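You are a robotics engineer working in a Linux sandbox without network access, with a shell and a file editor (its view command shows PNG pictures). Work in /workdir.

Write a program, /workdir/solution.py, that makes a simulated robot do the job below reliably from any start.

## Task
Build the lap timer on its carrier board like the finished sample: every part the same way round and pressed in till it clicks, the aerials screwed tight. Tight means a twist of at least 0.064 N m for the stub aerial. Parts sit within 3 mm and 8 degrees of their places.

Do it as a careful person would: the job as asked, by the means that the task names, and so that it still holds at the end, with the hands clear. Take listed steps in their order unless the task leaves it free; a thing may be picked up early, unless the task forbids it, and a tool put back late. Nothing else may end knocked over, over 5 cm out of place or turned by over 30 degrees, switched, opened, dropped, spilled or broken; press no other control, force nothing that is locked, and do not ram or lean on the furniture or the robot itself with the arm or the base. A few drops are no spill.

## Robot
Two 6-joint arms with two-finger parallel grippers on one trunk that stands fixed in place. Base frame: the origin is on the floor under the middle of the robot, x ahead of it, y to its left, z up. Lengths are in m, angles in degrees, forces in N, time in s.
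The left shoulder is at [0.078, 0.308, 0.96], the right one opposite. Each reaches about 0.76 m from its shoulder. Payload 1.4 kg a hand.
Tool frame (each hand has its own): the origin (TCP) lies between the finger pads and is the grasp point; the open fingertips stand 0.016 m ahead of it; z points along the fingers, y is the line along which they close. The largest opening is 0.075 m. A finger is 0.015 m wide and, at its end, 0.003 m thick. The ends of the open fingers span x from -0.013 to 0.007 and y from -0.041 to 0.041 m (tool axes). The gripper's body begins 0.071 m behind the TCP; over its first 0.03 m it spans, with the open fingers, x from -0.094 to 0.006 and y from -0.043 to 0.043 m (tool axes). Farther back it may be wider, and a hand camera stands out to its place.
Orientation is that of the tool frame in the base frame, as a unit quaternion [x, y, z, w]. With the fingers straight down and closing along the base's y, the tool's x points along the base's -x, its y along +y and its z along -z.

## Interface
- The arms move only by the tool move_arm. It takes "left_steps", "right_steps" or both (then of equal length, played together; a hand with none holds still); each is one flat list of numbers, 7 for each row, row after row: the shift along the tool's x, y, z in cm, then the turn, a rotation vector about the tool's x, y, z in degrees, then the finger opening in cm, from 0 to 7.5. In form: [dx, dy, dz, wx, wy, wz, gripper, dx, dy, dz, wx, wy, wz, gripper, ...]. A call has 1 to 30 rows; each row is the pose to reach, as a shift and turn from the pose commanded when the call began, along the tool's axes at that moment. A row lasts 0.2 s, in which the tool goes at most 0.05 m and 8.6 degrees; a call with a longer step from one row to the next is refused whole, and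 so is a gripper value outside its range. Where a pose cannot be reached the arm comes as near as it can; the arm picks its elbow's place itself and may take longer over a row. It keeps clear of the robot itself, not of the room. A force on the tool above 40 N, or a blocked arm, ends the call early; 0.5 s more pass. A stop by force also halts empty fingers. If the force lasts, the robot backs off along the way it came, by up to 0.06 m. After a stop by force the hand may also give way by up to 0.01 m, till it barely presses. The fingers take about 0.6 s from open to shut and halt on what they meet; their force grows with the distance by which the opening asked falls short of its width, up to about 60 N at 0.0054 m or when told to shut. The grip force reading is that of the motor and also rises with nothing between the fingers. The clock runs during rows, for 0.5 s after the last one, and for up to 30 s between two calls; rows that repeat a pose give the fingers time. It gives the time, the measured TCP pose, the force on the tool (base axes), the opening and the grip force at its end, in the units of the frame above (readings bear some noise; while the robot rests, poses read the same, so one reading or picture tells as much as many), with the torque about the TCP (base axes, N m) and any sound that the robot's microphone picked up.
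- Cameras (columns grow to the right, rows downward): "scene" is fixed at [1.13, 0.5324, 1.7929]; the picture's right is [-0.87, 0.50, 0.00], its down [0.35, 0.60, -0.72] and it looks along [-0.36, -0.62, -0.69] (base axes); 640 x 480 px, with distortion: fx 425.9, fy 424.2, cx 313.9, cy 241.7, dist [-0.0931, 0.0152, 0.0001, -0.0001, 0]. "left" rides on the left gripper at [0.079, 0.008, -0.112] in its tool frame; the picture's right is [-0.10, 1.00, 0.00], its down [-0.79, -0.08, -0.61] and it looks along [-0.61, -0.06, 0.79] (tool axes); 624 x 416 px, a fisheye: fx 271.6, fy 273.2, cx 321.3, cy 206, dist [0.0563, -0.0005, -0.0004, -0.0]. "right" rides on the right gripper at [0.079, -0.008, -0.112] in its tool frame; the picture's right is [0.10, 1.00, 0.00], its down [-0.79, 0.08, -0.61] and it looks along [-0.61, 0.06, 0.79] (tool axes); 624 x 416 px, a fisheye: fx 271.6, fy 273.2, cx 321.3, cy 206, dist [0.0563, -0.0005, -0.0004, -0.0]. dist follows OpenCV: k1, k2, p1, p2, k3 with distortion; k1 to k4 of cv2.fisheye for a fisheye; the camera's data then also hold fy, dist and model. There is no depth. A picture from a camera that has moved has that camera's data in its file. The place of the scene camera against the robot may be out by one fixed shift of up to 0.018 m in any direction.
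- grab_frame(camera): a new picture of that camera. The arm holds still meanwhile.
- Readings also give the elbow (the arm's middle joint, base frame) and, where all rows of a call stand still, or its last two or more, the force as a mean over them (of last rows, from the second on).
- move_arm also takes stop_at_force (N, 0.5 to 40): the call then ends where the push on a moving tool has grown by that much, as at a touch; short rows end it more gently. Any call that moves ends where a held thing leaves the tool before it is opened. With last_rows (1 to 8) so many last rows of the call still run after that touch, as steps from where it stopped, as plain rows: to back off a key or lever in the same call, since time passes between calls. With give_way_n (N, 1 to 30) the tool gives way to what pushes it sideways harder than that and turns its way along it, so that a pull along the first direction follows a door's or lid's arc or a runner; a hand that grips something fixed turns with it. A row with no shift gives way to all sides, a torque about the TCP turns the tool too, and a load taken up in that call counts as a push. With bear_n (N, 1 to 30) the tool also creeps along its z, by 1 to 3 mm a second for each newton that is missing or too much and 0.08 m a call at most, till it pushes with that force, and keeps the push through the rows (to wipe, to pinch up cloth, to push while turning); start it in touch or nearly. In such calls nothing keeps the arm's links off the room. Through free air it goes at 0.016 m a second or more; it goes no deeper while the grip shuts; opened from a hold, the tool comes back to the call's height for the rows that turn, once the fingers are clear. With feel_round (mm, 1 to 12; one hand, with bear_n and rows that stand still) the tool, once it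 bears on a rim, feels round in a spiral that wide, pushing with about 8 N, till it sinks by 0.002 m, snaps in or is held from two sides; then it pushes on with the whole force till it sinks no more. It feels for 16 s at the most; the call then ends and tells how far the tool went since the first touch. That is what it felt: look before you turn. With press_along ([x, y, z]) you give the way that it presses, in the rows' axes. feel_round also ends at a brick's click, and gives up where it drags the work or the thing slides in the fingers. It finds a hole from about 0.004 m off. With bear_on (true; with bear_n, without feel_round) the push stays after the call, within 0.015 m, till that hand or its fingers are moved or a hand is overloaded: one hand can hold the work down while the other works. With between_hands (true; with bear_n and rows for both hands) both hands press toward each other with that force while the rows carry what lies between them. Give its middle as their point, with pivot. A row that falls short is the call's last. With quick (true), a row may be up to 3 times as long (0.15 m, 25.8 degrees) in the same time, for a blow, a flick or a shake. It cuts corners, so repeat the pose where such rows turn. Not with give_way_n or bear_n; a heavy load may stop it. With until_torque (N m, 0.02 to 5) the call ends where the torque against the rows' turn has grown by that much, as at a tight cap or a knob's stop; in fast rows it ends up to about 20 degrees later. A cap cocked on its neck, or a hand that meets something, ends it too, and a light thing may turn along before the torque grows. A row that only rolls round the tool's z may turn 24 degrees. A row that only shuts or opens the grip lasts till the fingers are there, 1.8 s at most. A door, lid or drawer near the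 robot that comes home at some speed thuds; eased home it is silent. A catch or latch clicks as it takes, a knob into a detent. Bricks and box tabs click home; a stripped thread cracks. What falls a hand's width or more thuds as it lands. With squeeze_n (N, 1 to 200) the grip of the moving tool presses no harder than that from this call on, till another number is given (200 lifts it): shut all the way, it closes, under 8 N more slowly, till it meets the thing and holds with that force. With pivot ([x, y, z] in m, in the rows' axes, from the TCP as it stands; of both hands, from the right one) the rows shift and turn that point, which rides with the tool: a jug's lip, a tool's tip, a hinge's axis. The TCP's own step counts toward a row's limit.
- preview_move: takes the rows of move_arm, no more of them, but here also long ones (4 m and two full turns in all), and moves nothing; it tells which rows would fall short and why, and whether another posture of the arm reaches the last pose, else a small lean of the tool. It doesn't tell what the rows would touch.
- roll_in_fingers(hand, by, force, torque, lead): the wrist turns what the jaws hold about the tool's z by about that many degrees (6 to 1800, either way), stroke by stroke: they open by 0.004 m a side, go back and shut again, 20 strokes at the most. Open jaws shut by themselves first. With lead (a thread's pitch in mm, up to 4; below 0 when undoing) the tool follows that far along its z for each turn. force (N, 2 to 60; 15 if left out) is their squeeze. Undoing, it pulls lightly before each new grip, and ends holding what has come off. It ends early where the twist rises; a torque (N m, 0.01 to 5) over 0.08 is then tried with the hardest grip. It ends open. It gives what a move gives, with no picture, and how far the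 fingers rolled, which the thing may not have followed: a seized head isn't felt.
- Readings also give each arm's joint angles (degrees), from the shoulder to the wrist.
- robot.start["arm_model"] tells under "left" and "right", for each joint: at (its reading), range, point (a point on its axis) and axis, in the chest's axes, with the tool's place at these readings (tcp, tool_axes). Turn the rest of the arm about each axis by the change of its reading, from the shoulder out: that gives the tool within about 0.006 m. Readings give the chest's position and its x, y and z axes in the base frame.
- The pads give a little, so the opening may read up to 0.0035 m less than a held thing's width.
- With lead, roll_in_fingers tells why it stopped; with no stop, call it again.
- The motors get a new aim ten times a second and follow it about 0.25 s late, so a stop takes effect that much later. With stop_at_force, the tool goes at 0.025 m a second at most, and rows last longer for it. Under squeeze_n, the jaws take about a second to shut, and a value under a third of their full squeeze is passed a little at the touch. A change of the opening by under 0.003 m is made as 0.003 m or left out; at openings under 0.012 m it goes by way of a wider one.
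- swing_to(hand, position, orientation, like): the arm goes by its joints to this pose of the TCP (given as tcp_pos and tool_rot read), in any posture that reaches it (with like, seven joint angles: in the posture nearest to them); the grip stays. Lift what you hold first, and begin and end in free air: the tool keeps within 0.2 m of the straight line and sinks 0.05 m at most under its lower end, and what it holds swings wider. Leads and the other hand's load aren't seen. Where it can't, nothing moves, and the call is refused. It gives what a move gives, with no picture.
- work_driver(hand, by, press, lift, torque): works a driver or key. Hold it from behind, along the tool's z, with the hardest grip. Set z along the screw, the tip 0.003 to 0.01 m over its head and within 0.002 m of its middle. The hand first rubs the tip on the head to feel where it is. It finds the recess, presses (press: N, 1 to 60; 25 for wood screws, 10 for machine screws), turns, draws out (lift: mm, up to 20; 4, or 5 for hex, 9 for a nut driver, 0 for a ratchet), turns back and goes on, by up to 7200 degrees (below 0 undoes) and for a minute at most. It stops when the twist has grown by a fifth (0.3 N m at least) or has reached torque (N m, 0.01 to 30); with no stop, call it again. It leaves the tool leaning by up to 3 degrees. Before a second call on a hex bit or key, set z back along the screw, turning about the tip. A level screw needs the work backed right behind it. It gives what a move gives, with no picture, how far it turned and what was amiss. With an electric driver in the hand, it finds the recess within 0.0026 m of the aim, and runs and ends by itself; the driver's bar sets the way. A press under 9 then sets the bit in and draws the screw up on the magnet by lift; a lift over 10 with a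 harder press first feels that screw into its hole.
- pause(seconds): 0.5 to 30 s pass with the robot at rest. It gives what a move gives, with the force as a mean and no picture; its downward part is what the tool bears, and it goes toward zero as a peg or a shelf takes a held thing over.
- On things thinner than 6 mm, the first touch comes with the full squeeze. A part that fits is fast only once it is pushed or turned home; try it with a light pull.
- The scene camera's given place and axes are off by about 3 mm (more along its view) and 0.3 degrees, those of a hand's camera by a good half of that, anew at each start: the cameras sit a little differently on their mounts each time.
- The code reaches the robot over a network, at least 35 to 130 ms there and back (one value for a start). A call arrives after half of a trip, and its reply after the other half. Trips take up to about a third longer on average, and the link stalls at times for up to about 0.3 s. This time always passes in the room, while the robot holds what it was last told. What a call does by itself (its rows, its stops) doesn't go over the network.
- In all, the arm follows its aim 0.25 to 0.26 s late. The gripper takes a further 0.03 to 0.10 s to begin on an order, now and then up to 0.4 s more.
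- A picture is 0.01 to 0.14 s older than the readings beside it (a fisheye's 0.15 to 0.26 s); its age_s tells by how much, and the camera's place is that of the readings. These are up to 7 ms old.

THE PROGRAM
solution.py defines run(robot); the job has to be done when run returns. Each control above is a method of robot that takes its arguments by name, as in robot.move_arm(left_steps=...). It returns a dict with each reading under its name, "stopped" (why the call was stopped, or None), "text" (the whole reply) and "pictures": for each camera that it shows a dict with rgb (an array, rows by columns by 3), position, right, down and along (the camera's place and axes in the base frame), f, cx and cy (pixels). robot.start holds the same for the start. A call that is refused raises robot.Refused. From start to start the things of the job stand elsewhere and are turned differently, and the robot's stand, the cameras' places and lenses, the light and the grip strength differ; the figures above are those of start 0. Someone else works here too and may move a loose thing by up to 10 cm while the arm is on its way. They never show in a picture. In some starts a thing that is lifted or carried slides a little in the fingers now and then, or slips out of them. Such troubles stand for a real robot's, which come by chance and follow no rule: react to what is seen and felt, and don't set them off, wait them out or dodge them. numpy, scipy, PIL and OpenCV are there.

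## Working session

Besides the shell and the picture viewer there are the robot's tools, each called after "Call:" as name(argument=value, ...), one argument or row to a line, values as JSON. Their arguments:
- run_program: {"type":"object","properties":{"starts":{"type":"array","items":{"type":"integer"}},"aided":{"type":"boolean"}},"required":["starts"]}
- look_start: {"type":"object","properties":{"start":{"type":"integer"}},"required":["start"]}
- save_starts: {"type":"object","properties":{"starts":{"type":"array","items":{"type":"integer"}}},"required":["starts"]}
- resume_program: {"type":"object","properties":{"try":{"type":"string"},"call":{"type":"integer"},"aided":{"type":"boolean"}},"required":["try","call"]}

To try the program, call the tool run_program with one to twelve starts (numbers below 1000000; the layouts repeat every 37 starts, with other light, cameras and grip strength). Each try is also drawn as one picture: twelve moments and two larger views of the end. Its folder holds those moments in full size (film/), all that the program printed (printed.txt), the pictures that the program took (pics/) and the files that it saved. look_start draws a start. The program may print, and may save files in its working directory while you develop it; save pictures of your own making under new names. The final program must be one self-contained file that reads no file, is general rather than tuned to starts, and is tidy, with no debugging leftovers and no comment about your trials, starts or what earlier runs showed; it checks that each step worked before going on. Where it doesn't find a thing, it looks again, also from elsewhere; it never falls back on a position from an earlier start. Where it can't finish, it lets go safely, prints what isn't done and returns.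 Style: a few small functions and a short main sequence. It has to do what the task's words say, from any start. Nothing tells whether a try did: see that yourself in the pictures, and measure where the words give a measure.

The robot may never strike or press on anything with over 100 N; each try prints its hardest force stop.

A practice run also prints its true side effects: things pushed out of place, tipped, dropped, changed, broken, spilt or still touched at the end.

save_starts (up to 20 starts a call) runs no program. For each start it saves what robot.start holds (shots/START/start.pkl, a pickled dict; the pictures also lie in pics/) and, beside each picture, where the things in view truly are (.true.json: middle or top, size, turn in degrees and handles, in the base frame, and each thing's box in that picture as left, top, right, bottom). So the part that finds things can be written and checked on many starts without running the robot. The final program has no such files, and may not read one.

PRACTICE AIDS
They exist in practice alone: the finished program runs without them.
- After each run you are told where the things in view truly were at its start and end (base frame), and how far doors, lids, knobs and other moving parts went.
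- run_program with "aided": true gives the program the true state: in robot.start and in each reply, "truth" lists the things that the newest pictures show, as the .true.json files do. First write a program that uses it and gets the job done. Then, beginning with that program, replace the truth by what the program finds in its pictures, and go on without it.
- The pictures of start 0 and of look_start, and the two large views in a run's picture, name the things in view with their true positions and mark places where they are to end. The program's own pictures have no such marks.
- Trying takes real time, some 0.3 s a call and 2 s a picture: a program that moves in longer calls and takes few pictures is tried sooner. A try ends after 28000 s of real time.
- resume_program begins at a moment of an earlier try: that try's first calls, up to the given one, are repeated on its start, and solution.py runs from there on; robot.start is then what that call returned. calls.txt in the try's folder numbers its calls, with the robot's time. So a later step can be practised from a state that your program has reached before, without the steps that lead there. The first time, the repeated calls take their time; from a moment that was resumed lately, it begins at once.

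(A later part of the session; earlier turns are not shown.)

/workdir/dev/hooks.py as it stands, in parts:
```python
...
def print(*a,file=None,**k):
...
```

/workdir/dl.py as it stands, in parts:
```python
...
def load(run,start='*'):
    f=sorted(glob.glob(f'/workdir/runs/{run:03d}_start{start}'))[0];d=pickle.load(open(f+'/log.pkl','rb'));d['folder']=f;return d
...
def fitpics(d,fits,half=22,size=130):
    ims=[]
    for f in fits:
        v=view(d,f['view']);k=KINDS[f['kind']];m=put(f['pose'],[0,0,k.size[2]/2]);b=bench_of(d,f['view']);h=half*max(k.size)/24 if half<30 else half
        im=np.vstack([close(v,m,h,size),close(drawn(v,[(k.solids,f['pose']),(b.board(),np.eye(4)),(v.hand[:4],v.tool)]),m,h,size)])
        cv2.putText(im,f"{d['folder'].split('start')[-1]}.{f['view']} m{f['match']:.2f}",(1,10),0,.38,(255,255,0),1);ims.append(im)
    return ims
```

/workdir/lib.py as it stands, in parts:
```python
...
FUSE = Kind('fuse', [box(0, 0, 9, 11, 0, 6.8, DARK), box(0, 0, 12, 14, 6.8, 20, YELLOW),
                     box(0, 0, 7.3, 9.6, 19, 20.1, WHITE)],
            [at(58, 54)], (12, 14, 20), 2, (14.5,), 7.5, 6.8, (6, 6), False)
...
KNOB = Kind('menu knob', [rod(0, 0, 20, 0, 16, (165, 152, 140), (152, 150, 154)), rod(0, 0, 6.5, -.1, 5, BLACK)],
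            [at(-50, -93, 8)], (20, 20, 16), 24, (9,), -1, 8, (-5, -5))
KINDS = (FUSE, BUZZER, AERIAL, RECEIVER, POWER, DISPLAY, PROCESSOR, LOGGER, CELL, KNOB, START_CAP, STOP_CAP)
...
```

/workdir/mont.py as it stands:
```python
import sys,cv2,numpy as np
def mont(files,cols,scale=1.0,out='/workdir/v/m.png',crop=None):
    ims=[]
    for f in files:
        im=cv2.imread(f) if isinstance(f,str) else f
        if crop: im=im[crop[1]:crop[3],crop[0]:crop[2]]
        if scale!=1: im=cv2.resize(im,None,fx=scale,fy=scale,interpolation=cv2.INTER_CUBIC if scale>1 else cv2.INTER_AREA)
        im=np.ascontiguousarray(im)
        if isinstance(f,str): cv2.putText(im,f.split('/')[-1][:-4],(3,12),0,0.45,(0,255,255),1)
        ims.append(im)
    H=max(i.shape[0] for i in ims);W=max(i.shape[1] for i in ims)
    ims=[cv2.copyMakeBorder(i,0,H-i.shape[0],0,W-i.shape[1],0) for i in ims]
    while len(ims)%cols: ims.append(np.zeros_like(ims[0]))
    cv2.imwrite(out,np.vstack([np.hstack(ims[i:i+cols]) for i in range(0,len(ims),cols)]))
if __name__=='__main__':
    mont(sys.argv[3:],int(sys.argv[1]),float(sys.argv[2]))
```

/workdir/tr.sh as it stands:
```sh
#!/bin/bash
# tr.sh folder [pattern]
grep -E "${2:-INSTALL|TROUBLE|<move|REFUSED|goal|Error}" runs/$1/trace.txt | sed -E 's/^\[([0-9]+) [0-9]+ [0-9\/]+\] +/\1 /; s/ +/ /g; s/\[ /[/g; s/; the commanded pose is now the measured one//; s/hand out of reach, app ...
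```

```bash
cd /workdir; P='take|goal|TROUBLE|FREE|<|CARR|lower|BLOCK|ABAN|scan|SEARCH|locate'; ./tr.sh 028_start37 "$P" 170 | awk '$1>=1009 && $1<1023' | tail -9; echo; ./tr.sh 028_start114 "$P" 170 | awk '($1>=42 && $1<56)' | grep -v "^42 locate"; echo;  ./tr.sh 028_start114 "$P|PUSH|HOOK" 170 | awk '($1>=104 && $1<112)'; echo; ./tr.sh 028_start231 "$P" 170 | awk '($1>=790 && $1<857)' | grep -v locate
```

```text
1012 lower 12 0 [2.2 0.4 4.3] lag [-2.1 -3.7 -2.2 2.6 0.1 -1.1]
1013 locate v94 m0.86 moved [-0.3 0.9 -0.3 0.1 -0.5 -0.5] reg [2.2 1.7 -2.2 0.5 -0.3 0.1]
1014 lower 26 0 [-0.2 1.1 -0.1] lag [-2.4 -6. 2.4 0.6 0.7 -1.8]
1017 FREE True 6.0
1019 locate v95 m0.89 moved [2. -0. 0.1 0.3 -1.3 -0.2] reg [2.3 1.1 -2.7 0.6 -0.2 0.2]
1019 taken w22.8 slip [0.8 -0. -0.1 0.1 0.7 -0.2]
1019 goal SEAT ('p30 y1 l0', 'slack 18')
1020 <move_arm> {'stopped': 'stopped in row 9 (left hand): the force on the tool passed its limit at 40 N (the readings are from after the stop)'}
1021 ABANDON w22.8 [10.6 33.4 38. ]

42 scan v19 [-115.6 -230.4 0.2] ['fuse [-109.6 -232.8 0.3] yaw 119 tilt 90 q0.40', 'power module [-137.7 -287.1 2.1] yaw -163 tilt 3 q0.38']
42 take fuse [-109.6 -232.8 0.3] yaw 119 tilt 90 q0.40 left p50 y-61 l-0 cost 14.0
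44 lower 12 0 [1.3 -0.4 -0.7] lag [-1.7 3.2 -5.3 3.9 -2.7 -0.4]
45 locate v20 m0.73 moved [-0.1 -5.3 0.9 -0. 0.1 1.4] reg None
46 lower 26 0 [-0.9 3.5 -3.7] lag [-2.7 4.3 -1.8 6.7 -1.5 -2.5]
47 lower 26 0 [-2.4 1.5 -3.7] lag [-2.2 6.8 -2.2 13.4 -2.5 -0.4]
48 <move_arm> {'stopped': 'stopped in row 1 (left hand): the force on the tool passed its limit at 40 N (the readings are from after the stop)'}
51 FREE True 8.6
53 locate v21 m0.64 moved [-0. -0.4 1.6 -1.5 -0.6 -0. ] reg None
53 taken w12.9 slip [-3.6 0.2 0.2 -0.1 0.8 0.1]
53 goal stage (array([-150. , 71. , -11.6]), 'p-40 y-150 l0', 'slack 7')
55 lower 12 0 [0.5 -0.7 0.2] lag [0.7 0.9 -0.9 -0.9 1.6 -1.6]

105 lower 8 1 [3.2 -3.4 -0. ] lag [0. 0. 0. 0. 0. 0.]
106 HOOKED [1. -1.] [0. 0.] [-3.7 2.7 5.6 -0.3 -0. 0.1]
107 PUSH 21 False [0.3 5.5 6.7 0.6 -0.6 0.4]
108 <move_arm> {'stopped': 'stopped in row 21 (right hand): the arm was blocked'}
109 PUSH 28 False [1.4 6.9 7.8 2.2 -3.5 0.5]
111 FREE True 7.1

792 scan v110 [-89. -266. 0.8] ['stub aerial [-85.5 -266.4 1.4] yaw 60 tilt 90 q0.70', 'buzzer [-102. -198.7 3.1] yaw 49 tilt 1 q0.70']
792 take stub aerial [-85.5 -266.4 1.4] yaw 60 tilt 90 q0.70 left p-30 y60 l0 cost 7.3
794 lower 12 0 [-1.9 -0.2 2.2] lag [1.6 -9.3 13.9 -8.3 -0.1 1.3]
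796 lower 26 0 [0.5 0.8 -6.9] lag [1.6 -9.3 13.9 -8.3 -0.1 1.3]
796 ABANDON w22.3 [-80.3 -250.3 19.5]
799 TROUBLE the hand did not get down to the stub aerial 
801 scan v112 [-88.7 -265.2 2.2] ['stub aerial [-84.5 -266.7 1.1] yaw 59 tilt 90 q0.71', 'buzzer [-100.5 -197. 3.5] yaw 95 tilt 1 q0.56', 'video receiver [-104.9 -335.4 2
801 take stub aerial [-84.5 -266.7 1.1] yaw 59 tilt 90 q0.71 left p-30 y59 l-0 cost 13.0
803 lower 12 0 [-1.7 -0.2 1.8] lag [0.8 -4.7 6.5 -2.1 -2.7 1.6]
805 lower 26 0 [-0.5 0.8 -5.9] lag [0.8 -4.7 6.5 -2.1 -2.7 1.6]
805 ABANDON w21.7 [-80.1 -251.2 19.3]
808 TROUBLE the hand did not get down to the stub aerial 
810 scan v114 [-90. -266.6 1.8] ['buzzer [-104.7 -200.1 3.7] yaw -8 tilt 0 q0.74', 'stub aerial [-87.6 -268.5 1.9] yaw 60 tilt 91 q0.80']
810 take stub aerial [-87.6 -268.5 1.9] yaw 60 tilt 91 q0.80 left p51 y-120 l0 cost 13.8
812 lower 12 0 [-1.1 0.1 2.2] lag [0.2 -9.3 15. -12. -2. 1.9]
814 lower 26 0 [-2. 2.8 -6.4] lag [0.2 -9.3 15. -12. -2. 1.9]
814 ABANDON w21.7 [-89.6 -266.9 17.6]
817 TROUBLE the hand did not get down to the stub aerial 
819 scan v116 [-96.7 -273. 3.5] ['stub aerial [-86.7 -267.7 1.4] yaw 61 tilt 90 q0.71', 'video receiver [-105.4 -339.8 2.3] yaw 70 tilt 0 q0.48', 'buzzer [-101.4 -199.2 3
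819 take stub aerial [-86.7 -267.7 1.4] yaw 61 tilt 90 q0.71 left p-30 y61 l0 cost 17.3
821 lower 12 0 [-0.5 0.8 2. ] lag [-1.2 -4.5 5.9 -1.3 -3.8 0.9]
823 lower 26 0 [-0.9 0.1 -7.1] lag [-1.2 -4.5 5.9 -1.3 -3.8 0.9]
823 ABANDON w22.3 [-80. -249.1 19.4]
826 TROUBLE the hand did not get down to the stub aerial 
828 scan v118 [-90. -264.6 2. ] ['buzzer [-102.4 -199.1 3.1] yaw 49 tilt 1 q0.79', 'stub aerial [-87.8 -267.9 1.3] yaw 60 tilt 90 q0.72']
828 take stub aerial [-87.8 -267.9 1.3] yaw 60 tilt 90 q0.72 left p50 y-120 l0 cost 18.0
830 lower 12 0 [-1.1 0.4 1.8] lag [-0.4 -4.2 5.3 -1.7 -3. 1.6]
832 lower 26 0 [-3. 4.2 -6.4] lag [-0.4 -4.2 5.3 -1.7 -3. 1.6]
832 ABANDON w22.0 [-85.1 -260.1 17.4]
835 TROUBLE the hand did not get down to the stub aerial 
837 scan v120 [-98.9 -274.1 3.2] ['stub aerial [-82.4 -265.1 1.1] yaw 62 tilt 90 q0.70', 'video receiver [-103. -336.5 2.7] yaw 69 tilt 1 q0.40', 'power module [-162. -30
837 take stub aerial [-82.4 -265.1 1.1] yaw 62 tilt 90 q0.70 right p0 y-28 l-0 cost 21.1
840 lower 12 0 [1.2 -0.4 2. ] lag [-2.5 -1.3 -3.1 3.3 -2.6 -1.7]
842 lower 26 0 [-0.7 -0.1 -1.4] lag [-1.5 -1.3 0.6 -1.4 -0.9 -1.5]
845 FREE True 10.5
847 taken w49.0 slip [1.6 0.3 -1.8 -0.1 -0.1 0. ]
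847 goal stage (array([-64. , -271. , 0.8]), 'p15 y90 l0', 'slack 47')
849 lower 12 0 [0.8 -0.3 -0.2] lag [-1.5 0.1 0.4 -1.6 -1.2 -4.3]
850 lower 16 1 [0.7 -0. -3. ] lag [-1.5 0.1 0.4 -1.6 -1.2 -4.3]
856 scan v123 [-89. -271. 0.8] ['stub aerial [-87.2 -277. 1.3] yaw 179 tilt 90 q0.71', 'video receiver [-101.7 -335.3 2.7] yaw 70 tilt 1 q0.51']
856 take stub aerial [-87.2 -277. 1.3] yaw 179 tilt 90 q0.71 left p-35 y179 l-0 cost 9.2
```

```bash
cd /workdir; export OMP_NUM_THREADS=1 OPENBLAS_NUM_THREADS=1; ./tr.sh 028_start393 'take|goal|PUSH|HOOKED|TROUBLE|ON |AT |FREE|<|CARR' 140 | awk '$1>=40 && $1<140' | head -30; ./tr.sh 028_start153 'take|goal|PUSH|HOOKED|TROUBLE|ON |AT |FREE|<|CARR' 140 | awk '$1>=1036' | head -30; cat > k1.py <<'EOF'
from dl import *
ims=[]
d=load(28,153);seen={}
for f in d['fits']:
    if KINDS[f['kind']] is KNOB and f['view']>140 and (f['view'] not in seen or f['match']>seen[f['view']]['match']): seen[f['view']]=f
ims+=fitpics(d,list(seen.values())[:20],26,120)
d=load(28,349);seen={}
for f in d['fits']:
    if KINDS[f['kind']] is FUSE and 19<=f['view']<31 and (f['view'] not in seen or f['match']>seen[f['view']]['match']): seen[f['view']]=f
ims+=[np.zeros_like(ims[0])]*(-len(ims)%10)+fitpics(d,list(seen.values())[:10],30,120)
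mont(ims,10)
print([t for t in d['views'][20]['truth'] if 'fuse' in t['name']],d['base'][:3,3])
EOF
python k1.py; ./tr.sh 028_start349 'take|scan|TROUBLE' 140 | awk '$1>=40 && $1<78'
```

```text
43 take fuse [-92.5 -496.7 -6. ] yaw 77 tilt 90 q0.49 right p15 y-103 l-0 cost 18.0
50 FREE True 10.3
52 taken w13.0 slip [0.7 -0.3 -2.2 0. -0.7 -0. ]
52 goal stage (array([-143.3, -80. , -5.6]), 'p15 y30 l0', 'slack 45')
61 take fuse [-152.3 -88.2 -5.6] yaw -148 tilt 90 q0.41 right p50 y32 l0 cost 16.9
69 FREE True 10.7
71 taken w12.7 slip [-0.8 -0.2 -0.9 -0. -0.5 -0. ]
71 goal stage (array([-148. , 39. , -11.6]), 'p-40 y150 l0', 'slack 17')
80 take fuse [-144. 36.9 -1.8] yaw 149 tilt 0 q0.54 left p45 y-31 l0 cost 4.9
87 FREE True 8.7
89 taken w13.0 slip [1.5 0.3 1.4 -0.1 0.9 0.3]
89 goal SEAT ('p45 y-0 l0', 'slack 11')
92 AT [-2. -1.2 9.4 6.5 -6.8 -0. ] raw [-0. -1.2 9.2 6.5 -7.6 0. ] slip [1.1 0.4 1. -0. 1.7 0.2] m0.84 
95 ON [-2. -1.6 7.3 6.3 -6.1 0.1] raw [-0.6 -1.6 7.1 6.3 -6.1 0.2] slip [0.2 0.2 2.3 0.1 1.8 0.2] m0.86 want z7.8
99 HOOKED [-1. -1.] [0. -0.] [1.1 -0.3 3. -0.1 -0.5 -0.1]
100 PUSH 21 False [2.1 -0.6 3.6 0.1 -0.6 0.1]
101 <move_arm> {'stopped': 'stopped in row 20 (left hand): the arm was blocked (hand on something outside)'}
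102 PUSH 28 False [3.2 0.4 4.1 0.6 -3.7 0. ]
104 FREE True 7.2
107 AT [0.3 2.3 14.3 -6.2 -7.9 0.3] raw [3.2 2.1 13.9 -6.3 -9.5 0.5] slip [0.6 0.3 2.2 0.1 3.3 0.4] m0.86 
110 ON [-0.6 3.4 7.7 -6. -6.6 0.2] raw [0. 3.3 7.6 -6.1 -7.1 0.3] slip [0.1 0.5 2.7 0.1 3.9 0.5] m0.87 want z7.8
114 HOOKED [-1. 1.] [2. -0.1] [2.2 -0.6 4.7 -0. 0.1 -0.1]
115 PUSH 21 False [3.5 0.7 4.1 -0.1 -0.9 0.3]
116 <move_arm> {'stopped': 'stopped in row 24 (left hand): the arm was blocked (hand on something outside)'}
117 PUSH 28 False [3.8 0.4 5.1 1.1 -0.6 0.2]
119 FREE True 7.0
122 AT [-0.6 -3.5 12.6 5.9 -6.9 -0. ] raw [1.4 -3.5 12.2 5.9 -7.9 -0. ] slip [0.3 0.2 2.6 0.1 4.9 0.5] m0.84 
125 ON [-2.9 -2.2 7.4 6.1 -4.6 0. ] raw [-1. -2.3 6.8 6.1 -3.2 0.1] slip [-0.8 -0.1 3.7 0.1 3.5 0.5] m0.85 want z7.8
129 HOOKED [-1. -1.] [-2. 0.1] [0. -0.6 5.6 0. -0.5 -0.2]
130 PUSH 21 False [1.7 0.4 6.8 -0. -0.7 0. ]
1038 take menu knob [-4.1 150.8 6.3] yaw -8 tilt 0 q0.49 left p-0 y-53 l-0 cost 0.8
1045 FREE True 9.1
1047 taken w18.4 slip [0.2 -0.8 0.5 0. -0. 2.2]
1047 goal SEAT ('p0 y30 l0', 'slack 20')
1050 ABANDON w18.4 [-53.6 -92.1 39.7]
1052 FREE True 8.2
1052 goal stage (array([-105. , -200. , -5.5]), 'p0 y-150 l0', 'slack 19')
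1058 TROUBLE the menu knob has shifted in the fingers 
1060 take menu knob [-104.7 -196.9 2.5] yaw -4 tilt 0 q0.36 left p0 y-154 l-0 cost 0.8
1063 ABANDON w29.1 [-104.9 -195.4 38.6]
1066 TROUBLE the menu knob does not lie as it did 
1068 take menu knob [-105. -197.3 2.6] yaw 15 tilt 0 q0.41 left p0 y60 l0 cost 0.8
1075 FREE True 9.4
1077 ABANDON w18.8 [-107.2 -196.2 42.7]
1079 FREE True 8.7
1079 goal stage (array([-143. , 108. , -11.5]), 'p0 y45 l0', 'slack 51')
1085 TROUBLE the menu knob has shifted in the fingers 
1089 TROUBLE the menu knob is not where it was 
1091 take menu knob [-146.7 109.2 -3.6] yaw -3 tilt 0 q0.81 left p-0 y-18 l0 cost 0.8
1098 FREE True 11.6
1100 taken w18.6 slip [7.1 -0.4 4.2 0. 0. 1.4]
1100 goal SEAT None
1100 goal stage (array([-143. , 107. , -11.5]), 'p0 y-16 l-0', 'slack 43')
1108 take menu knob [-150.9 109.9 -3.6] yaw 13 tilt 0 q0.76 left p-0 y-17 l0 cost 0.8
1115 FREE True 11.1
1117 taken w18.6 slip [8.3 -0.8 3.9 0. -1. -3.6]
1117 goal SEAT ('p1 y-56 l-0', 'slack 17')
1120 AT [-5.4 1.5 6.6 -8.5 -5. -0.1] raw [-5.2 1. 6.1 -8.6 -5.2 -0.1] slip [2.8 -0.2 -0.5 0.1 -0.9 -3.6] m0.70 
1123 ON [-5.1 0.4 3.7 -8.4 -4.4 0.1] raw [-5. 0. 3.3 -8.6 -4.5 0.1] slip [3. -0. -0.5 -0. -0.7 -3.6] m0.74 want z8.5
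1127 HOOKED [1. -1.7] [0. -0.] [-3. 4. 4.1 0.7 0.9 -0.2]
[{'name': 'yellow fuse', 'centre': [0.598, -0.093, 0.769], 'size': [0.014, 0.012, 0.02], 'yaw': -125.0, 'tilt': 69, 'foot_top_z': [0.758, 0.78]}] [-606.98  -98.73 -771.6 ]
40 scan v18 [-110. 30. 0.] ['cell', 'video rec', 'logger', 'stub aeri']
40 scan v18 [-90. 160. 0.] ['menu knob', 'cell', 'stub aeri', 'red key c', 'stub aeri']
40 scan v18 [-80. 280. 0.] ['menu knob', 'red key c', 'green key', 'stub aeri', 'stub aeri']
40 scan v18 [10. 230. 0.] ['red key c', 'green key', 'cell', 'stub aeri', 'stub aeri']
43 scan v19 [-3.5 -193.2 -5.6] ['processor [-62. -162.6 1.6] yaw -69 tilt 2 q0.55', 'video receiver [32.2 -146.8 -4.9] yaw -126 tilt 0 q0.72
43 TROUBLE the fuse cannot be gripped as it lies 
45 scan v20 [-1. -194.3 -5.7] ['processor [-60.6 -162.4 1.3] yaw -71 tilt 3 q0.42', 'fuse [-1.3 -193.3 -5.6] yaw 131 tilt 79 q0.66', 'video 
45 take fuse [-1.3 -193.3 -5.6] yaw 131 tilt 79 q0.66 left p45 y-45 l-19 cost 84.5
52 TROUBLE the fuse does not lie as it did 
55 scan v22 [-3.7 -194.4 -5.8] ['processor [-61.4 -162.6 0.4] yaw -71 tilt 5 q0.69', 'video receiver [32. -147.7 -5. ] yaw -126 tilt 0 q0.56
55 take fuse [0.3 -195.7 -5.7] yaw 135 tilt 79 q0.48 left p45 y-41 l-18 cost 87.6
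62 TROUBLE the fuse does not lie as it did 
65 scan v24 [-1.6 -197.9 -5.8] ['processor [-59.6 -159.5 -2.9] yaw -72 tilt 8 q0.63', 'fuse [-1.3 -192.8 -5.6] yaw 131 tilt 79 q0.57', 'vide
65 take fuse [-1.3 -192.8 -5.6] yaw 131 tilt 79 q0.57 left p45 y-45 l-18 cost 91.1
72 TROUBLE the fuse does not lie as it did 
74 scan v26 [-1.9 -196.4 -5.6] []
76 scan v27 [-1.9 -196.4 -5.6] ['video rec', 'buzzer', 'video rec']
76 TROUBLE the fuse is not where it was 
```

View /workdir/v/m.png

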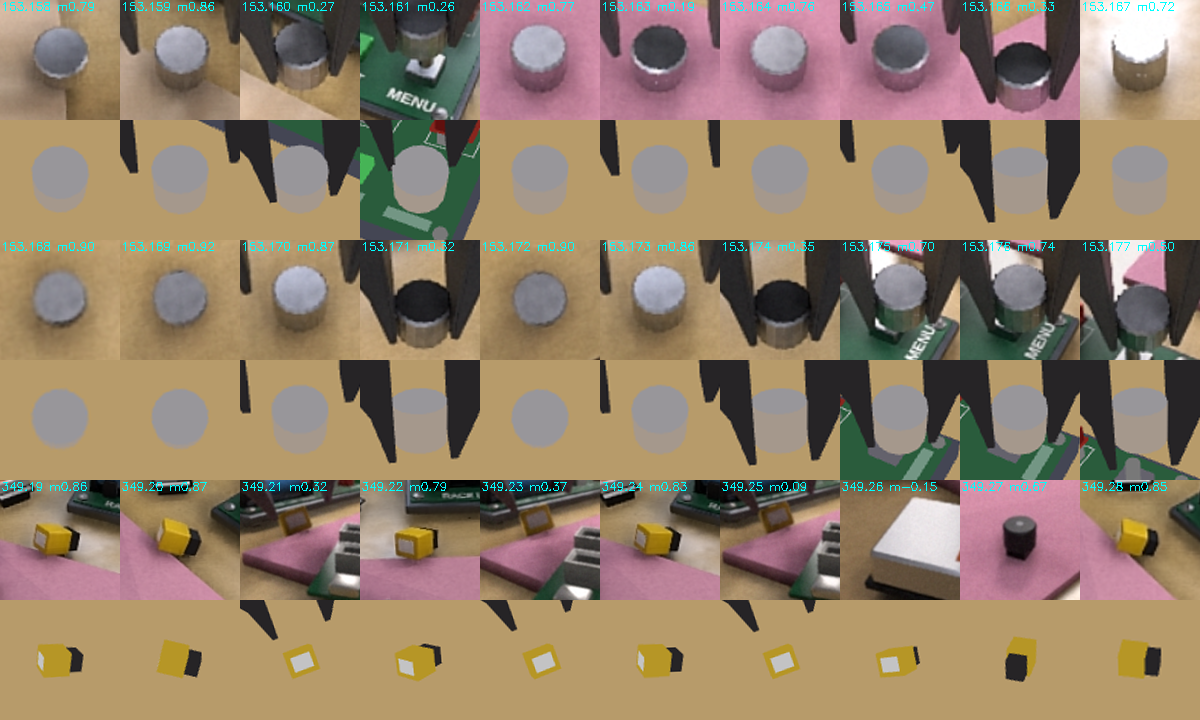

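```bash
cd /workdir; wc -l src/*.py dev/*.py; cat src/e_arm.py
```

```text
   132 src/a_geometry.py
   151 src/b_models.py
   291 src/c_vision.py
   277 src/d_detect.py
   322 src/e_arm.py
   159 src/f_plan.py
   134 src/g_bench.py
   345 src/h_job.py
   116 dev/hooks.py
     1 dev/short.py
    10 dev/survey.py
    47 dev/x1.py
    54 dev/x2.py
    62 dev/x3.py
    29 dev/x4.py
    15 dev/x5.py
  2145 total
# ---------------------------------------------------------------- the arms

DOWN = turn('y', 180)
WRIST = np.array([-44, 0, -166.3])
UPPER_ARM, FOREARM, ELBOW_KINK = 264.0, np.hypot(245, 60), np.degrees(np.arctan2(60, 245))
LIMITS = np.array([(-100, 75), (-60, 117), (ELBOW_KINK + 5, 170), (-87.5, 87.5), (3, 177), (-117.5, 117.5)]).T
STIFFNESS = np.array([80, 80, 80, 10, 10, 10]) * 1e3  # N mm per radian
FRICTION, RUN_UP = .27, 1.0  # how far a joint lags in its direction of motion, and the way that brings this about
LONGEST_PUSH = 300  # how far a command may lie beyond the hand
TRUNK = np.array([(97, 0, -125, 1), (-95, 0, -85, 1)]), (170, 215)  # two points of the hand and the least x for each
PARKED = np.array([-50, 5, 100, 70, 90, 0.])

# Unknowns of an arm: six joint offsets, the camera's shift and turn on its mount, three joints' sag, two links' lengths.
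ERROR_SPREAD = np.r_[1.2, [2] * 5, 1.2, 1.2, 1.7, [.15] * 3, .4, .7, 2, 4, 4]
USUAL_SAG = np.array([0, 1.8, 7.5])


def forward(side, joints, longer=(0, 0)):
    q = np.moveaxis(joints, -1, 0)
    return (at(60, 300 * side, 960) @ turn('z', -side * q[0]) @ at(20) @ turn('y', q[1]) @ at(z=UPPER_ARM + longer[0])
            @ turn('y', q[2] - 90 - ELBOW_KINK) @ at(FOREARM + longer[1]) @ turn('y', q[3] - 90 + ELBOW_KINK) @ at(z=-74)
            @ turn('x', side * (q[4] - 90)) @ turn('z', side * q[5]) @ DOWN @ at(*-WRIST))


def inverse(side, pose, longer=(0, 0)):
    """The joints for a pose in the base frame, and how much farther the arm could stretch."""
    upper, fore = UPPER_ARM + longer[0], FOREARM + longer[1]
    x, y, z = np.moveaxis(origin(pose) + pose[..., :3, :3] @ WRIST - [60, 300 * side, 960], -1, 0)
    heading = np.degrees(np.arctan2(y, x))
    hand = turn('z', -heading) @ pose @ DOWN
    pitch = np.arctan2(hand[..., 0, 2], hand[..., 2, 2])
    lean, roll = -np.arcsin(np.clip(hand[..., 1, 2], -1, 1)), np.arctan2(hand[..., 1, 0], hand[..., 1, 1])
    out, up = np.hypot(x, y) - 20 + 74 * np.sin(pitch), z + 74 * np.cos(pitch)
    bend = np.arccos(np.clip((out ** 2 + up ** 2 - upper ** 2 - fore ** 2) / (2 * upper * fore), -1, .996))
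    shoulder = np.degrees(np.arctan2(out, up) - np.arctan2(fore * np.sin(bend), upper + fore * np.cos(bend)))
    elbow = np.degrees(bend) + ELBOW_KINK
    joints = np.stack([-side * heading, shoulder, elbow, np.degrees(pitch) - shoulder - elbow + 180,
                       90 + side * np.degrees(lean), side * np.degrees(roll)], -1)
    return joints, upper + fore - np.hypot(out, up)


def misreading(joints, errors):
    """By how much the joints truly stand off their readings."""
    upper, fore, hand = np.moveaxis(np.radians(np.cumsum(joints[..., 1:4], -1)), -1, 0)
    wrist_load = .1 * np.sin(hand)
    elbow_load = wrist_load + .454 * np.sin(fore - np.radians(ELBOW_KINK))
    loads = np.stack([elbow_load + .792 * np.sin(upper), elbow_load, wrist_load], -1)
    offsets = errors[:6] + np.zeros_like(joints)
    offsets[..., 1:4] += (USUAL_SAG + errors[12:15]) * loads
    return offsets


def pointing(point, yaw=0.0, pitch=0.0):
    """A hand pose with level jaws: straight down, leant forward by pitch, then turned by yaw."""
    return at(*point) @ turn('z', yaw) @ turn('y', -np.asarray(pitch)) @ DOWN


def hull_points(opening):
    """Points all over the hand's surface and its camera."""
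    points = [(x, y, z) for x, z in ((95, -96), (97, -130), (60, -96), (35, -85), (8, -71), (20, -150), (-50, -150))
              for y in (-24, -12, 0, 12, 24)]
    depths = np.r_[16, 13, 9, 4, -4, -13, -25, -38, -48, -71]
    for side in (1, -1):
        rings = finger_rings(opening, side).reshape(len(FINGER), -1)
        rings = np.stack([np.interp(-depths, -FINGER[:, 0], column) for column in rings.T], 1).reshape(-1, 4, 3)
        points += [*rings.reshape(-1, 3), *(rings[:, 1] + rings[:, 2]) / 2, *(rings[:2, 0] + rings[:2, 3]) / 2]
    return np.array(points, float)


class Arm:
    """One arm with its camera. It is moved by true poses; what it is told makes up for its known errors."""

    def __init__(self, rig, name, side):
        self.rig, self.name, self.side = rig, name, side
        self.lens = Lens(rig.robot.start['pictures'][name])
        self.errors = np.zeros(len(ERROR_SPREAD))
        self.tcp_sightings = []
        self.opening = 75.0
        self.load, self.heard = np.zeros((0, 3)), ''
        self.note(rig.robot.start)
        self.aim, self.lag, self.stopped = self.joints, np.zeros(6), None

    def note(self, reply):
        axes = Rotation.from_quat(reply[self.name + '_tool_rot']).as_matrix()
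        self.joints = inverse(self.side, frame(axes, np.multiply(reply[self.name + '_tcp_pos'], 1e3)))[0]
        self.width = reply[self.name + '_grip_width'] * 1e3
        self.heard += str(reply.get('heard') or '')
        self.rig.time = reply['time']

    def mount(self, errors):
        nominal = at(78.9, 7.7 * self.side, -112.3) @ turn('z', 90 + 5.6 * self.side) @ turn('x', -37.75)
        return nominal @ step(errors[6:12])

    def pose_at(self, joints):
        return self.rig.base @ forward(self.side, joints + misreading(joints, self.errors), self.errors[15:])

    @property
    def pose(self):
        return self.pose_at(self.joints)

    def solve(self, pose):
        """The joints to tell for a pose, or for the nearest one within reach."""
        joints = inverse(self.side, inv(self.rig.base) @ pose, self.errors[15:])[0]
        return np.clip(joints - misreading(joints - misreading(joints, self.errors), self.errors), *LIMITS)

    def slack(self, poses):
        """How far poses are from the arm's limits, in degrees, with 2 mm of reach counted as one."""
        poses = inv(self.rig.base) @ poses
        joints, stretch = inverse(self.side, poses, self.errors[15:])
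        joints = joints - misreading(joints, self.errors)
        room = np.minimum(stretch, (poses[..., 0, :] @ TRUNK[0].T - TRUNK[1]).min(-1))
        return np.minimum(np.minimum(joints - LIMITS[0], LIMITS[1] - joints).min(-1), room / 2)

    def rows(self, start, path, stride, swing=8.0):
        """Spaces rows along a path of joints, by at most so many mm and degrees."""
        path = np.vstack([start, path])
        path = np.linspace(path[:-1], path[1:], 6, axis=1).reshape(-1, 6)
        poses = forward(self.side, path)
        steps = gap(poses[:-1], poses[1:])
        effort = np.r_[0, np.cumsum(np.maximum(norm(steps[:, :3], axis=1) / stride, norm(steps[:, 3:], axis=1) / swing))]
        marks = np.linspace(0, effort[-1], int(effort[-1]) + 2)[1:]
        return np.stack([np.interp(marks, effort, column) for column in path.T], 1)

    def send(self, rows, **options):
        """Plays rows of joints."""
        for chunk in np.array_split(rows, (len(rows) + 29) // 30):
            steps = gap(forward(self.side, self.aim), forward(self.side, chunk))
            steps = np.c_[steps[:, :3] / 10, steps[:, 3:], np.full(len(chunk), self.opening / 10)]
            reply = self.rig.robot.move_arm(**{self.name + '_steps': steps.ravel().tolist()}, **options)
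            self.note(reply)
            self.aim, self.stopped = chunk[-1], reply['stopped']
            if self.stopped or any('out of reach' in key for key in reply):
                self.renew()
                break

    def renew(self):
        """Commands the pose in which the hand is, as the command is not known after a stop."""
        self.aim = np.clip(self.joints, *LIMITS)
        pose = forward(self.side, self.aim)
        with suppress(self.rig.robot.Refused):
            self.note(self.rig.robot.swing_to(
                hand=self.name, position=(origin(pose) / 1e3).tolist(), like=np.insert(self.aim, 2, 0).tolist(),
                orientation=Rotation.from_matrix(pose[:3, :3]).as_quat().tolist()))

    def play(self, path, stride=40.0, swing=8.0, rest=1, **options):
        rows = self.rows(self.aim, path, stride, swing)
        self.send(np.vstack([rows, *[rows[-1]] * rest]), **options)

    def sweep(self, commands, counts):
        """Goes through the commands in so many rows each. An arm that strains counts as blocked where a call ends."""
        ends = np.vstack([self.aim, commands])
        self.send(np.vstack([np.linspace(a, b, max(count, len(self.rows(a, b, 45))) + 1)[1:]
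                             for a, b, count in zip(ends, ends[1:], counts)]))

    def line(self, start, end):
        change = gap(start, end)
        shares = np.linspace(0, 1, 13)[1:]
        return self.solve(np.array([start @ step(change * share) for share in shares]))

    def go(self, *poses, **options):
        """Moves through the poses in straight lines."""
        poses = [self.pose_at(self.aim), *poses]
        self.play(np.vstack([self.line(a, b) for a, b in zip(poses, poses[1:])]), **options)

    def lower(self, pose, height, touching=False):
        """Comes straight down to a pose, and learns by how much the joints lag there. Gives the shift that is left.

        A run-up makes every joint arrive from a known side, so that its friction acts alike each time.
        """
        path = self.solve(at(z=np.linspace(height, 0, 5)) @ pose)
        way = np.sign(path[-1] - path[0] + .1)
        path = np.clip(path + self.lag + way * FRICTION, *LIMITS)
        run_up = np.clip(path[0] - way * (RUN_UP - way * (path[-1] - path[0])).clip(0), *LIMITS)
        self.send(np.vstack([self.rows(self.aim, path[0], 15), run_up, run_up, self.rows(run_up, path, 7), path[-1]]))
        miss = origin(pose) - origin(self.pose)
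        if not touching and np.abs(miss).max() < 5:
            self.lag = np.clip(self.lag + self.solve(pose) - self.joints, -1.5, 1.5)
        return miss

    def hover(self, pose):
        """Travels to a pose in free air and comes down to it as it will come down to the work below."""
        self.travel(at(z=12) @ pose, rest=0)
        self.lag = np.zeros(6)
        self.lower(pose, 12)

    def lift(self, height, stride=15):
        self.go(at(z=height) @ self.pose, stride=stride)

    def raised(self, poses):
        """The poses, lifted till the hand and its load clear all that stands on the bench."""
        points = np.r_[hull_points(self.width), self.load] @ np.swapaxes(poses[:, :3, :3], 1, 2) + origin(poses)[:, None]
        need = (height_at(self.rig.skyline, points) - points[..., 2]).max(1)
        return at(z=maximum_filter1d(need, 5).clip(0)) @ poses

    def rise(self, stride=20):
        self.go(*self.raised(self.pose[None]), stride=stride, rest=0)

    def travel(self, pose, **options):
        """Goes up, across by the joints and down to a pose."""
        for _ in range(3):
            start, goal = self.pose_at(self.aim), self.solve(pose)
            across = self.raised(self.pose_at(np.linspace(self.aim, goal, 25)))
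            self.play(np.vstack([self.line(start, across[0]), self.solve(across), self.line(across[-1], pose)]), **options)
            if self.stopped or np.abs(self.aim - goal).max() < 4:
                break
        if self.stopped:
            raise Trouble('the %s arm was stopped on its way' % self.name)

    def park(self):
        if np.abs(self.aim - PARKED).max() > 3:
            self.travel(self.pose_at(PARKED), stride=48, rest=0)

    def grip(self, opening, **options):
        self.opening = opening
        self.play(self.aim, **options)

    def pushing(self, pose, point, force):
        """The command with which the soft joints, held in a pose, push on a point with a force."""
        joints = self.solve(pose)
        changes = self.pose_at(joints + np.eye(6) * 1e-3) @ inv(self.pose_at(joints))
        torques = (changes[:, :3] @ np.r_[point, 1] - point) @ force / np.radians(1e-3)
        commands = np.clip(joints + np.degrees(torques / STIFFNESS) * np.linspace(0, 1, 60)[:, None],
                           LIMITS[0] - [0, 0, 4, 0, 0, 0], LIMITS[1])
        ahead = norm(origin(forward(self.side, commands)) - origin(forward(self.side, joints)), axis=1)
        return commands[ahead < LONGEST_PUSH][-1]

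    def look(self):
        reply = self.rig.robot.grab_frame(camera=self.name)
        picture = reply['pictures'][self.name]
        self.heard += str(reply.get('heard') or '')
        left, _, right = np.linalg.svd(np.stack([picture['right'], picture['down'], picture['along']], 1))
        camera = frame(left @ right, np.multiply(picture['position'], 1e3))
        self.joints = inverse(self.side, camera @ inv(self.mount(np.zeros(12))))[0]
        mount = self.mount(self.errors)
        return View(picture['rgb'], self.lens, self.pose @ mount, mount, self.width, self.joints)

    def viewpoint(self, point, distance, yaws=(0, 20, -20), steepest=-10):
        """An easy pose from which the point shows well clear of the fingers."""
        shoulder = put(self.rig.base, [60, 300 * self.side, 960])
        heading = np.degrees(np.arctan2(*(point - shoulder)[1::-1]))
        pitch, yaw = (a.ravel() for a in np.meshgrid(np.arange(steepest, 56, 4), yaws))
        mount = self.mount(self.errors)
        poses = pointing(point, heading + yaw, pitch) @ at(*-put(mount @ turn('x', 19), [0, 0, distance]))
        return self.raised(poses[[np.argmin(pitch + np.abs(yaw) / 5 + 9 * np.maximum(8 - self.slack(poses), 0))]])[0]


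def locate_carrier(picture):
    """The base frame in the carrier's, roughly, from the green board and the pink mat in the scene picture."""
    xs, ys = np.arange(200, 900, 2), np.arange(-800, 600, 2)
    ground = np.stack(np.broadcast_arrays(xs[:, None], ys, CARRIER_HEIGHT), -1) / 1e3 - picture['position']
    seen = ground.reshape(-1, 3) @ np.stack([picture['right'], picture['down'], picture['along']], 1)
    matrix = np.array([[picture['f'], 0, picture['cx']], [0, picture['fy'], picture['cy']], [0, 0, 1]])
    pixels = cv2.projectPoints(seen, np.zeros(3), np.zeros(3), matrix, np.array(picture['dist'], float))[0]
    top = cv2.remap(picture['rgb'], pixels.reshape(len(xs), len(ys), 2).astype(F32), None, cv2.INTER_LINEAR) + F32(8)
    red, green, blue = np.moveaxis(top, -1, 0)

    def count(mask, length, width):
        return cv2.boxFilter(mask.astype(F32), -1, (width // 2, length // 2), normalize=False)

    board, mat = (green > 1.12 * blue) & (green > 1.02 * red), (red > 1.15 * green) & (blue > green)
    score = 2 * count(board, 140, 220) - count(board, 170, 250) + np.roll(count(mat, 126, 280), (36, 144), (0, 1)) / 2
    row, column = np.unravel_index(score.argmax(), score.shape)
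    return at(-xs[row], -ys[column], -CARRIER_HEIGHT)


class Rig:
    """Both arms and where the robot stands against the carrier."""

    def __init__(self, robot):
        self.robot, self.time = robot, 0.0
        self.base = locate_carrier(robot.start['pictures']['scene'])
        self.arms = Arm(self, 'right', -1), Arm(self, 'left', 1)
        self.sightings = {arm: [] for arm in self.arms}
        self.skyline = np.full(MAP_SIZE, 80, F32)

    def use(self, arm):
        for other in self.arms:
            if other is not arm:
                other.park()

    def arm_near(self, point):
        return self.arms[int(put(inv(self.base), point)[1] > 0)]

    def learn(self, arm, view, information):
        """Fits the robot's stand and the arms' errors to all the camera poses that the carrier has shown."""
        weights = np.linalg.cholesky(inv(inv(information + np.eye(6) * 1e-4) + inv(spread(.9, .9, .9, .3, .3, .3)))).T
        self.sightings[arm].append((view.joints, inv(view.camera), weights))

        def unpack(x):
            return turn('z', x[2]) @ at(x[0], x[1], -CARRIER_HEIGHT), np.split(x[3:], 2)

        def misses(x):
            (base, both), terms = unpack(x), [x[2:3] / .25]
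            for a, errors in zip(self.arms, both):
                terms.append(errors / ERROR_SPREAD)
                if self.sightings[a]:
                    joints, boards, trust = map(np.array, zip(*self.sightings[a]))
                    cameras = base @ forward(a.side, joints + misreading(joints, errors), errors[15:]) @ a.mount(errors)
                    terms.append((trust @ gap(np.eye(4), cameras @ boards)[..., None]).ravel())
                    terms.append((origin(inv(a.mount(errors))) - np.median(a.tcp_sightings, 0)) / [.15, .3, .8])
            return np.concatenate(terms)

        yaw = gap(np.eye(4), self.base)[5]
        x = np.r_[origin(turn('z', -yaw) @ self.base)[:2], yaw, self.arms[0].errors, self.arms[1].errors]
        x = least_squares(misses, x, method='lm').x
        self.base, (self.arms[0].errors, self.arms[1].errors) = unpack(x)

    def calibrate(self, arm):
        """Looks at the carrier from several sides to learn the arm's errors."""
        self.use(arm)
        for y, distance, yaws, steepest in ((20, 250, [0], 5), (0, 200, [-45, -30], 10), (40, 190, [40, 25], 20),
                                            (30, 185, [0], 42), (50, 220, [-20, 20], -10)):
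            arm.travel(arm.viewpoint(np.array([-10, y * arm.side, 0]), distance, np.multiply(yaws, arm.side), steepest))
            view = arm.look()
            arm.tcp_sightings.append(finger_offset(view, arm.mount(np.zeros(12))))
            information = register(view, CARRIER, reaches=(12,) if self.sightings[arm] else (50, 12), doubt=20)
            if information is not None:
                self.learn(arm, view, information)
        if len(self.sightings[arm]) < 2:
            raise Trouble('the %s hand did not find the carrier board' % arm.name)
```

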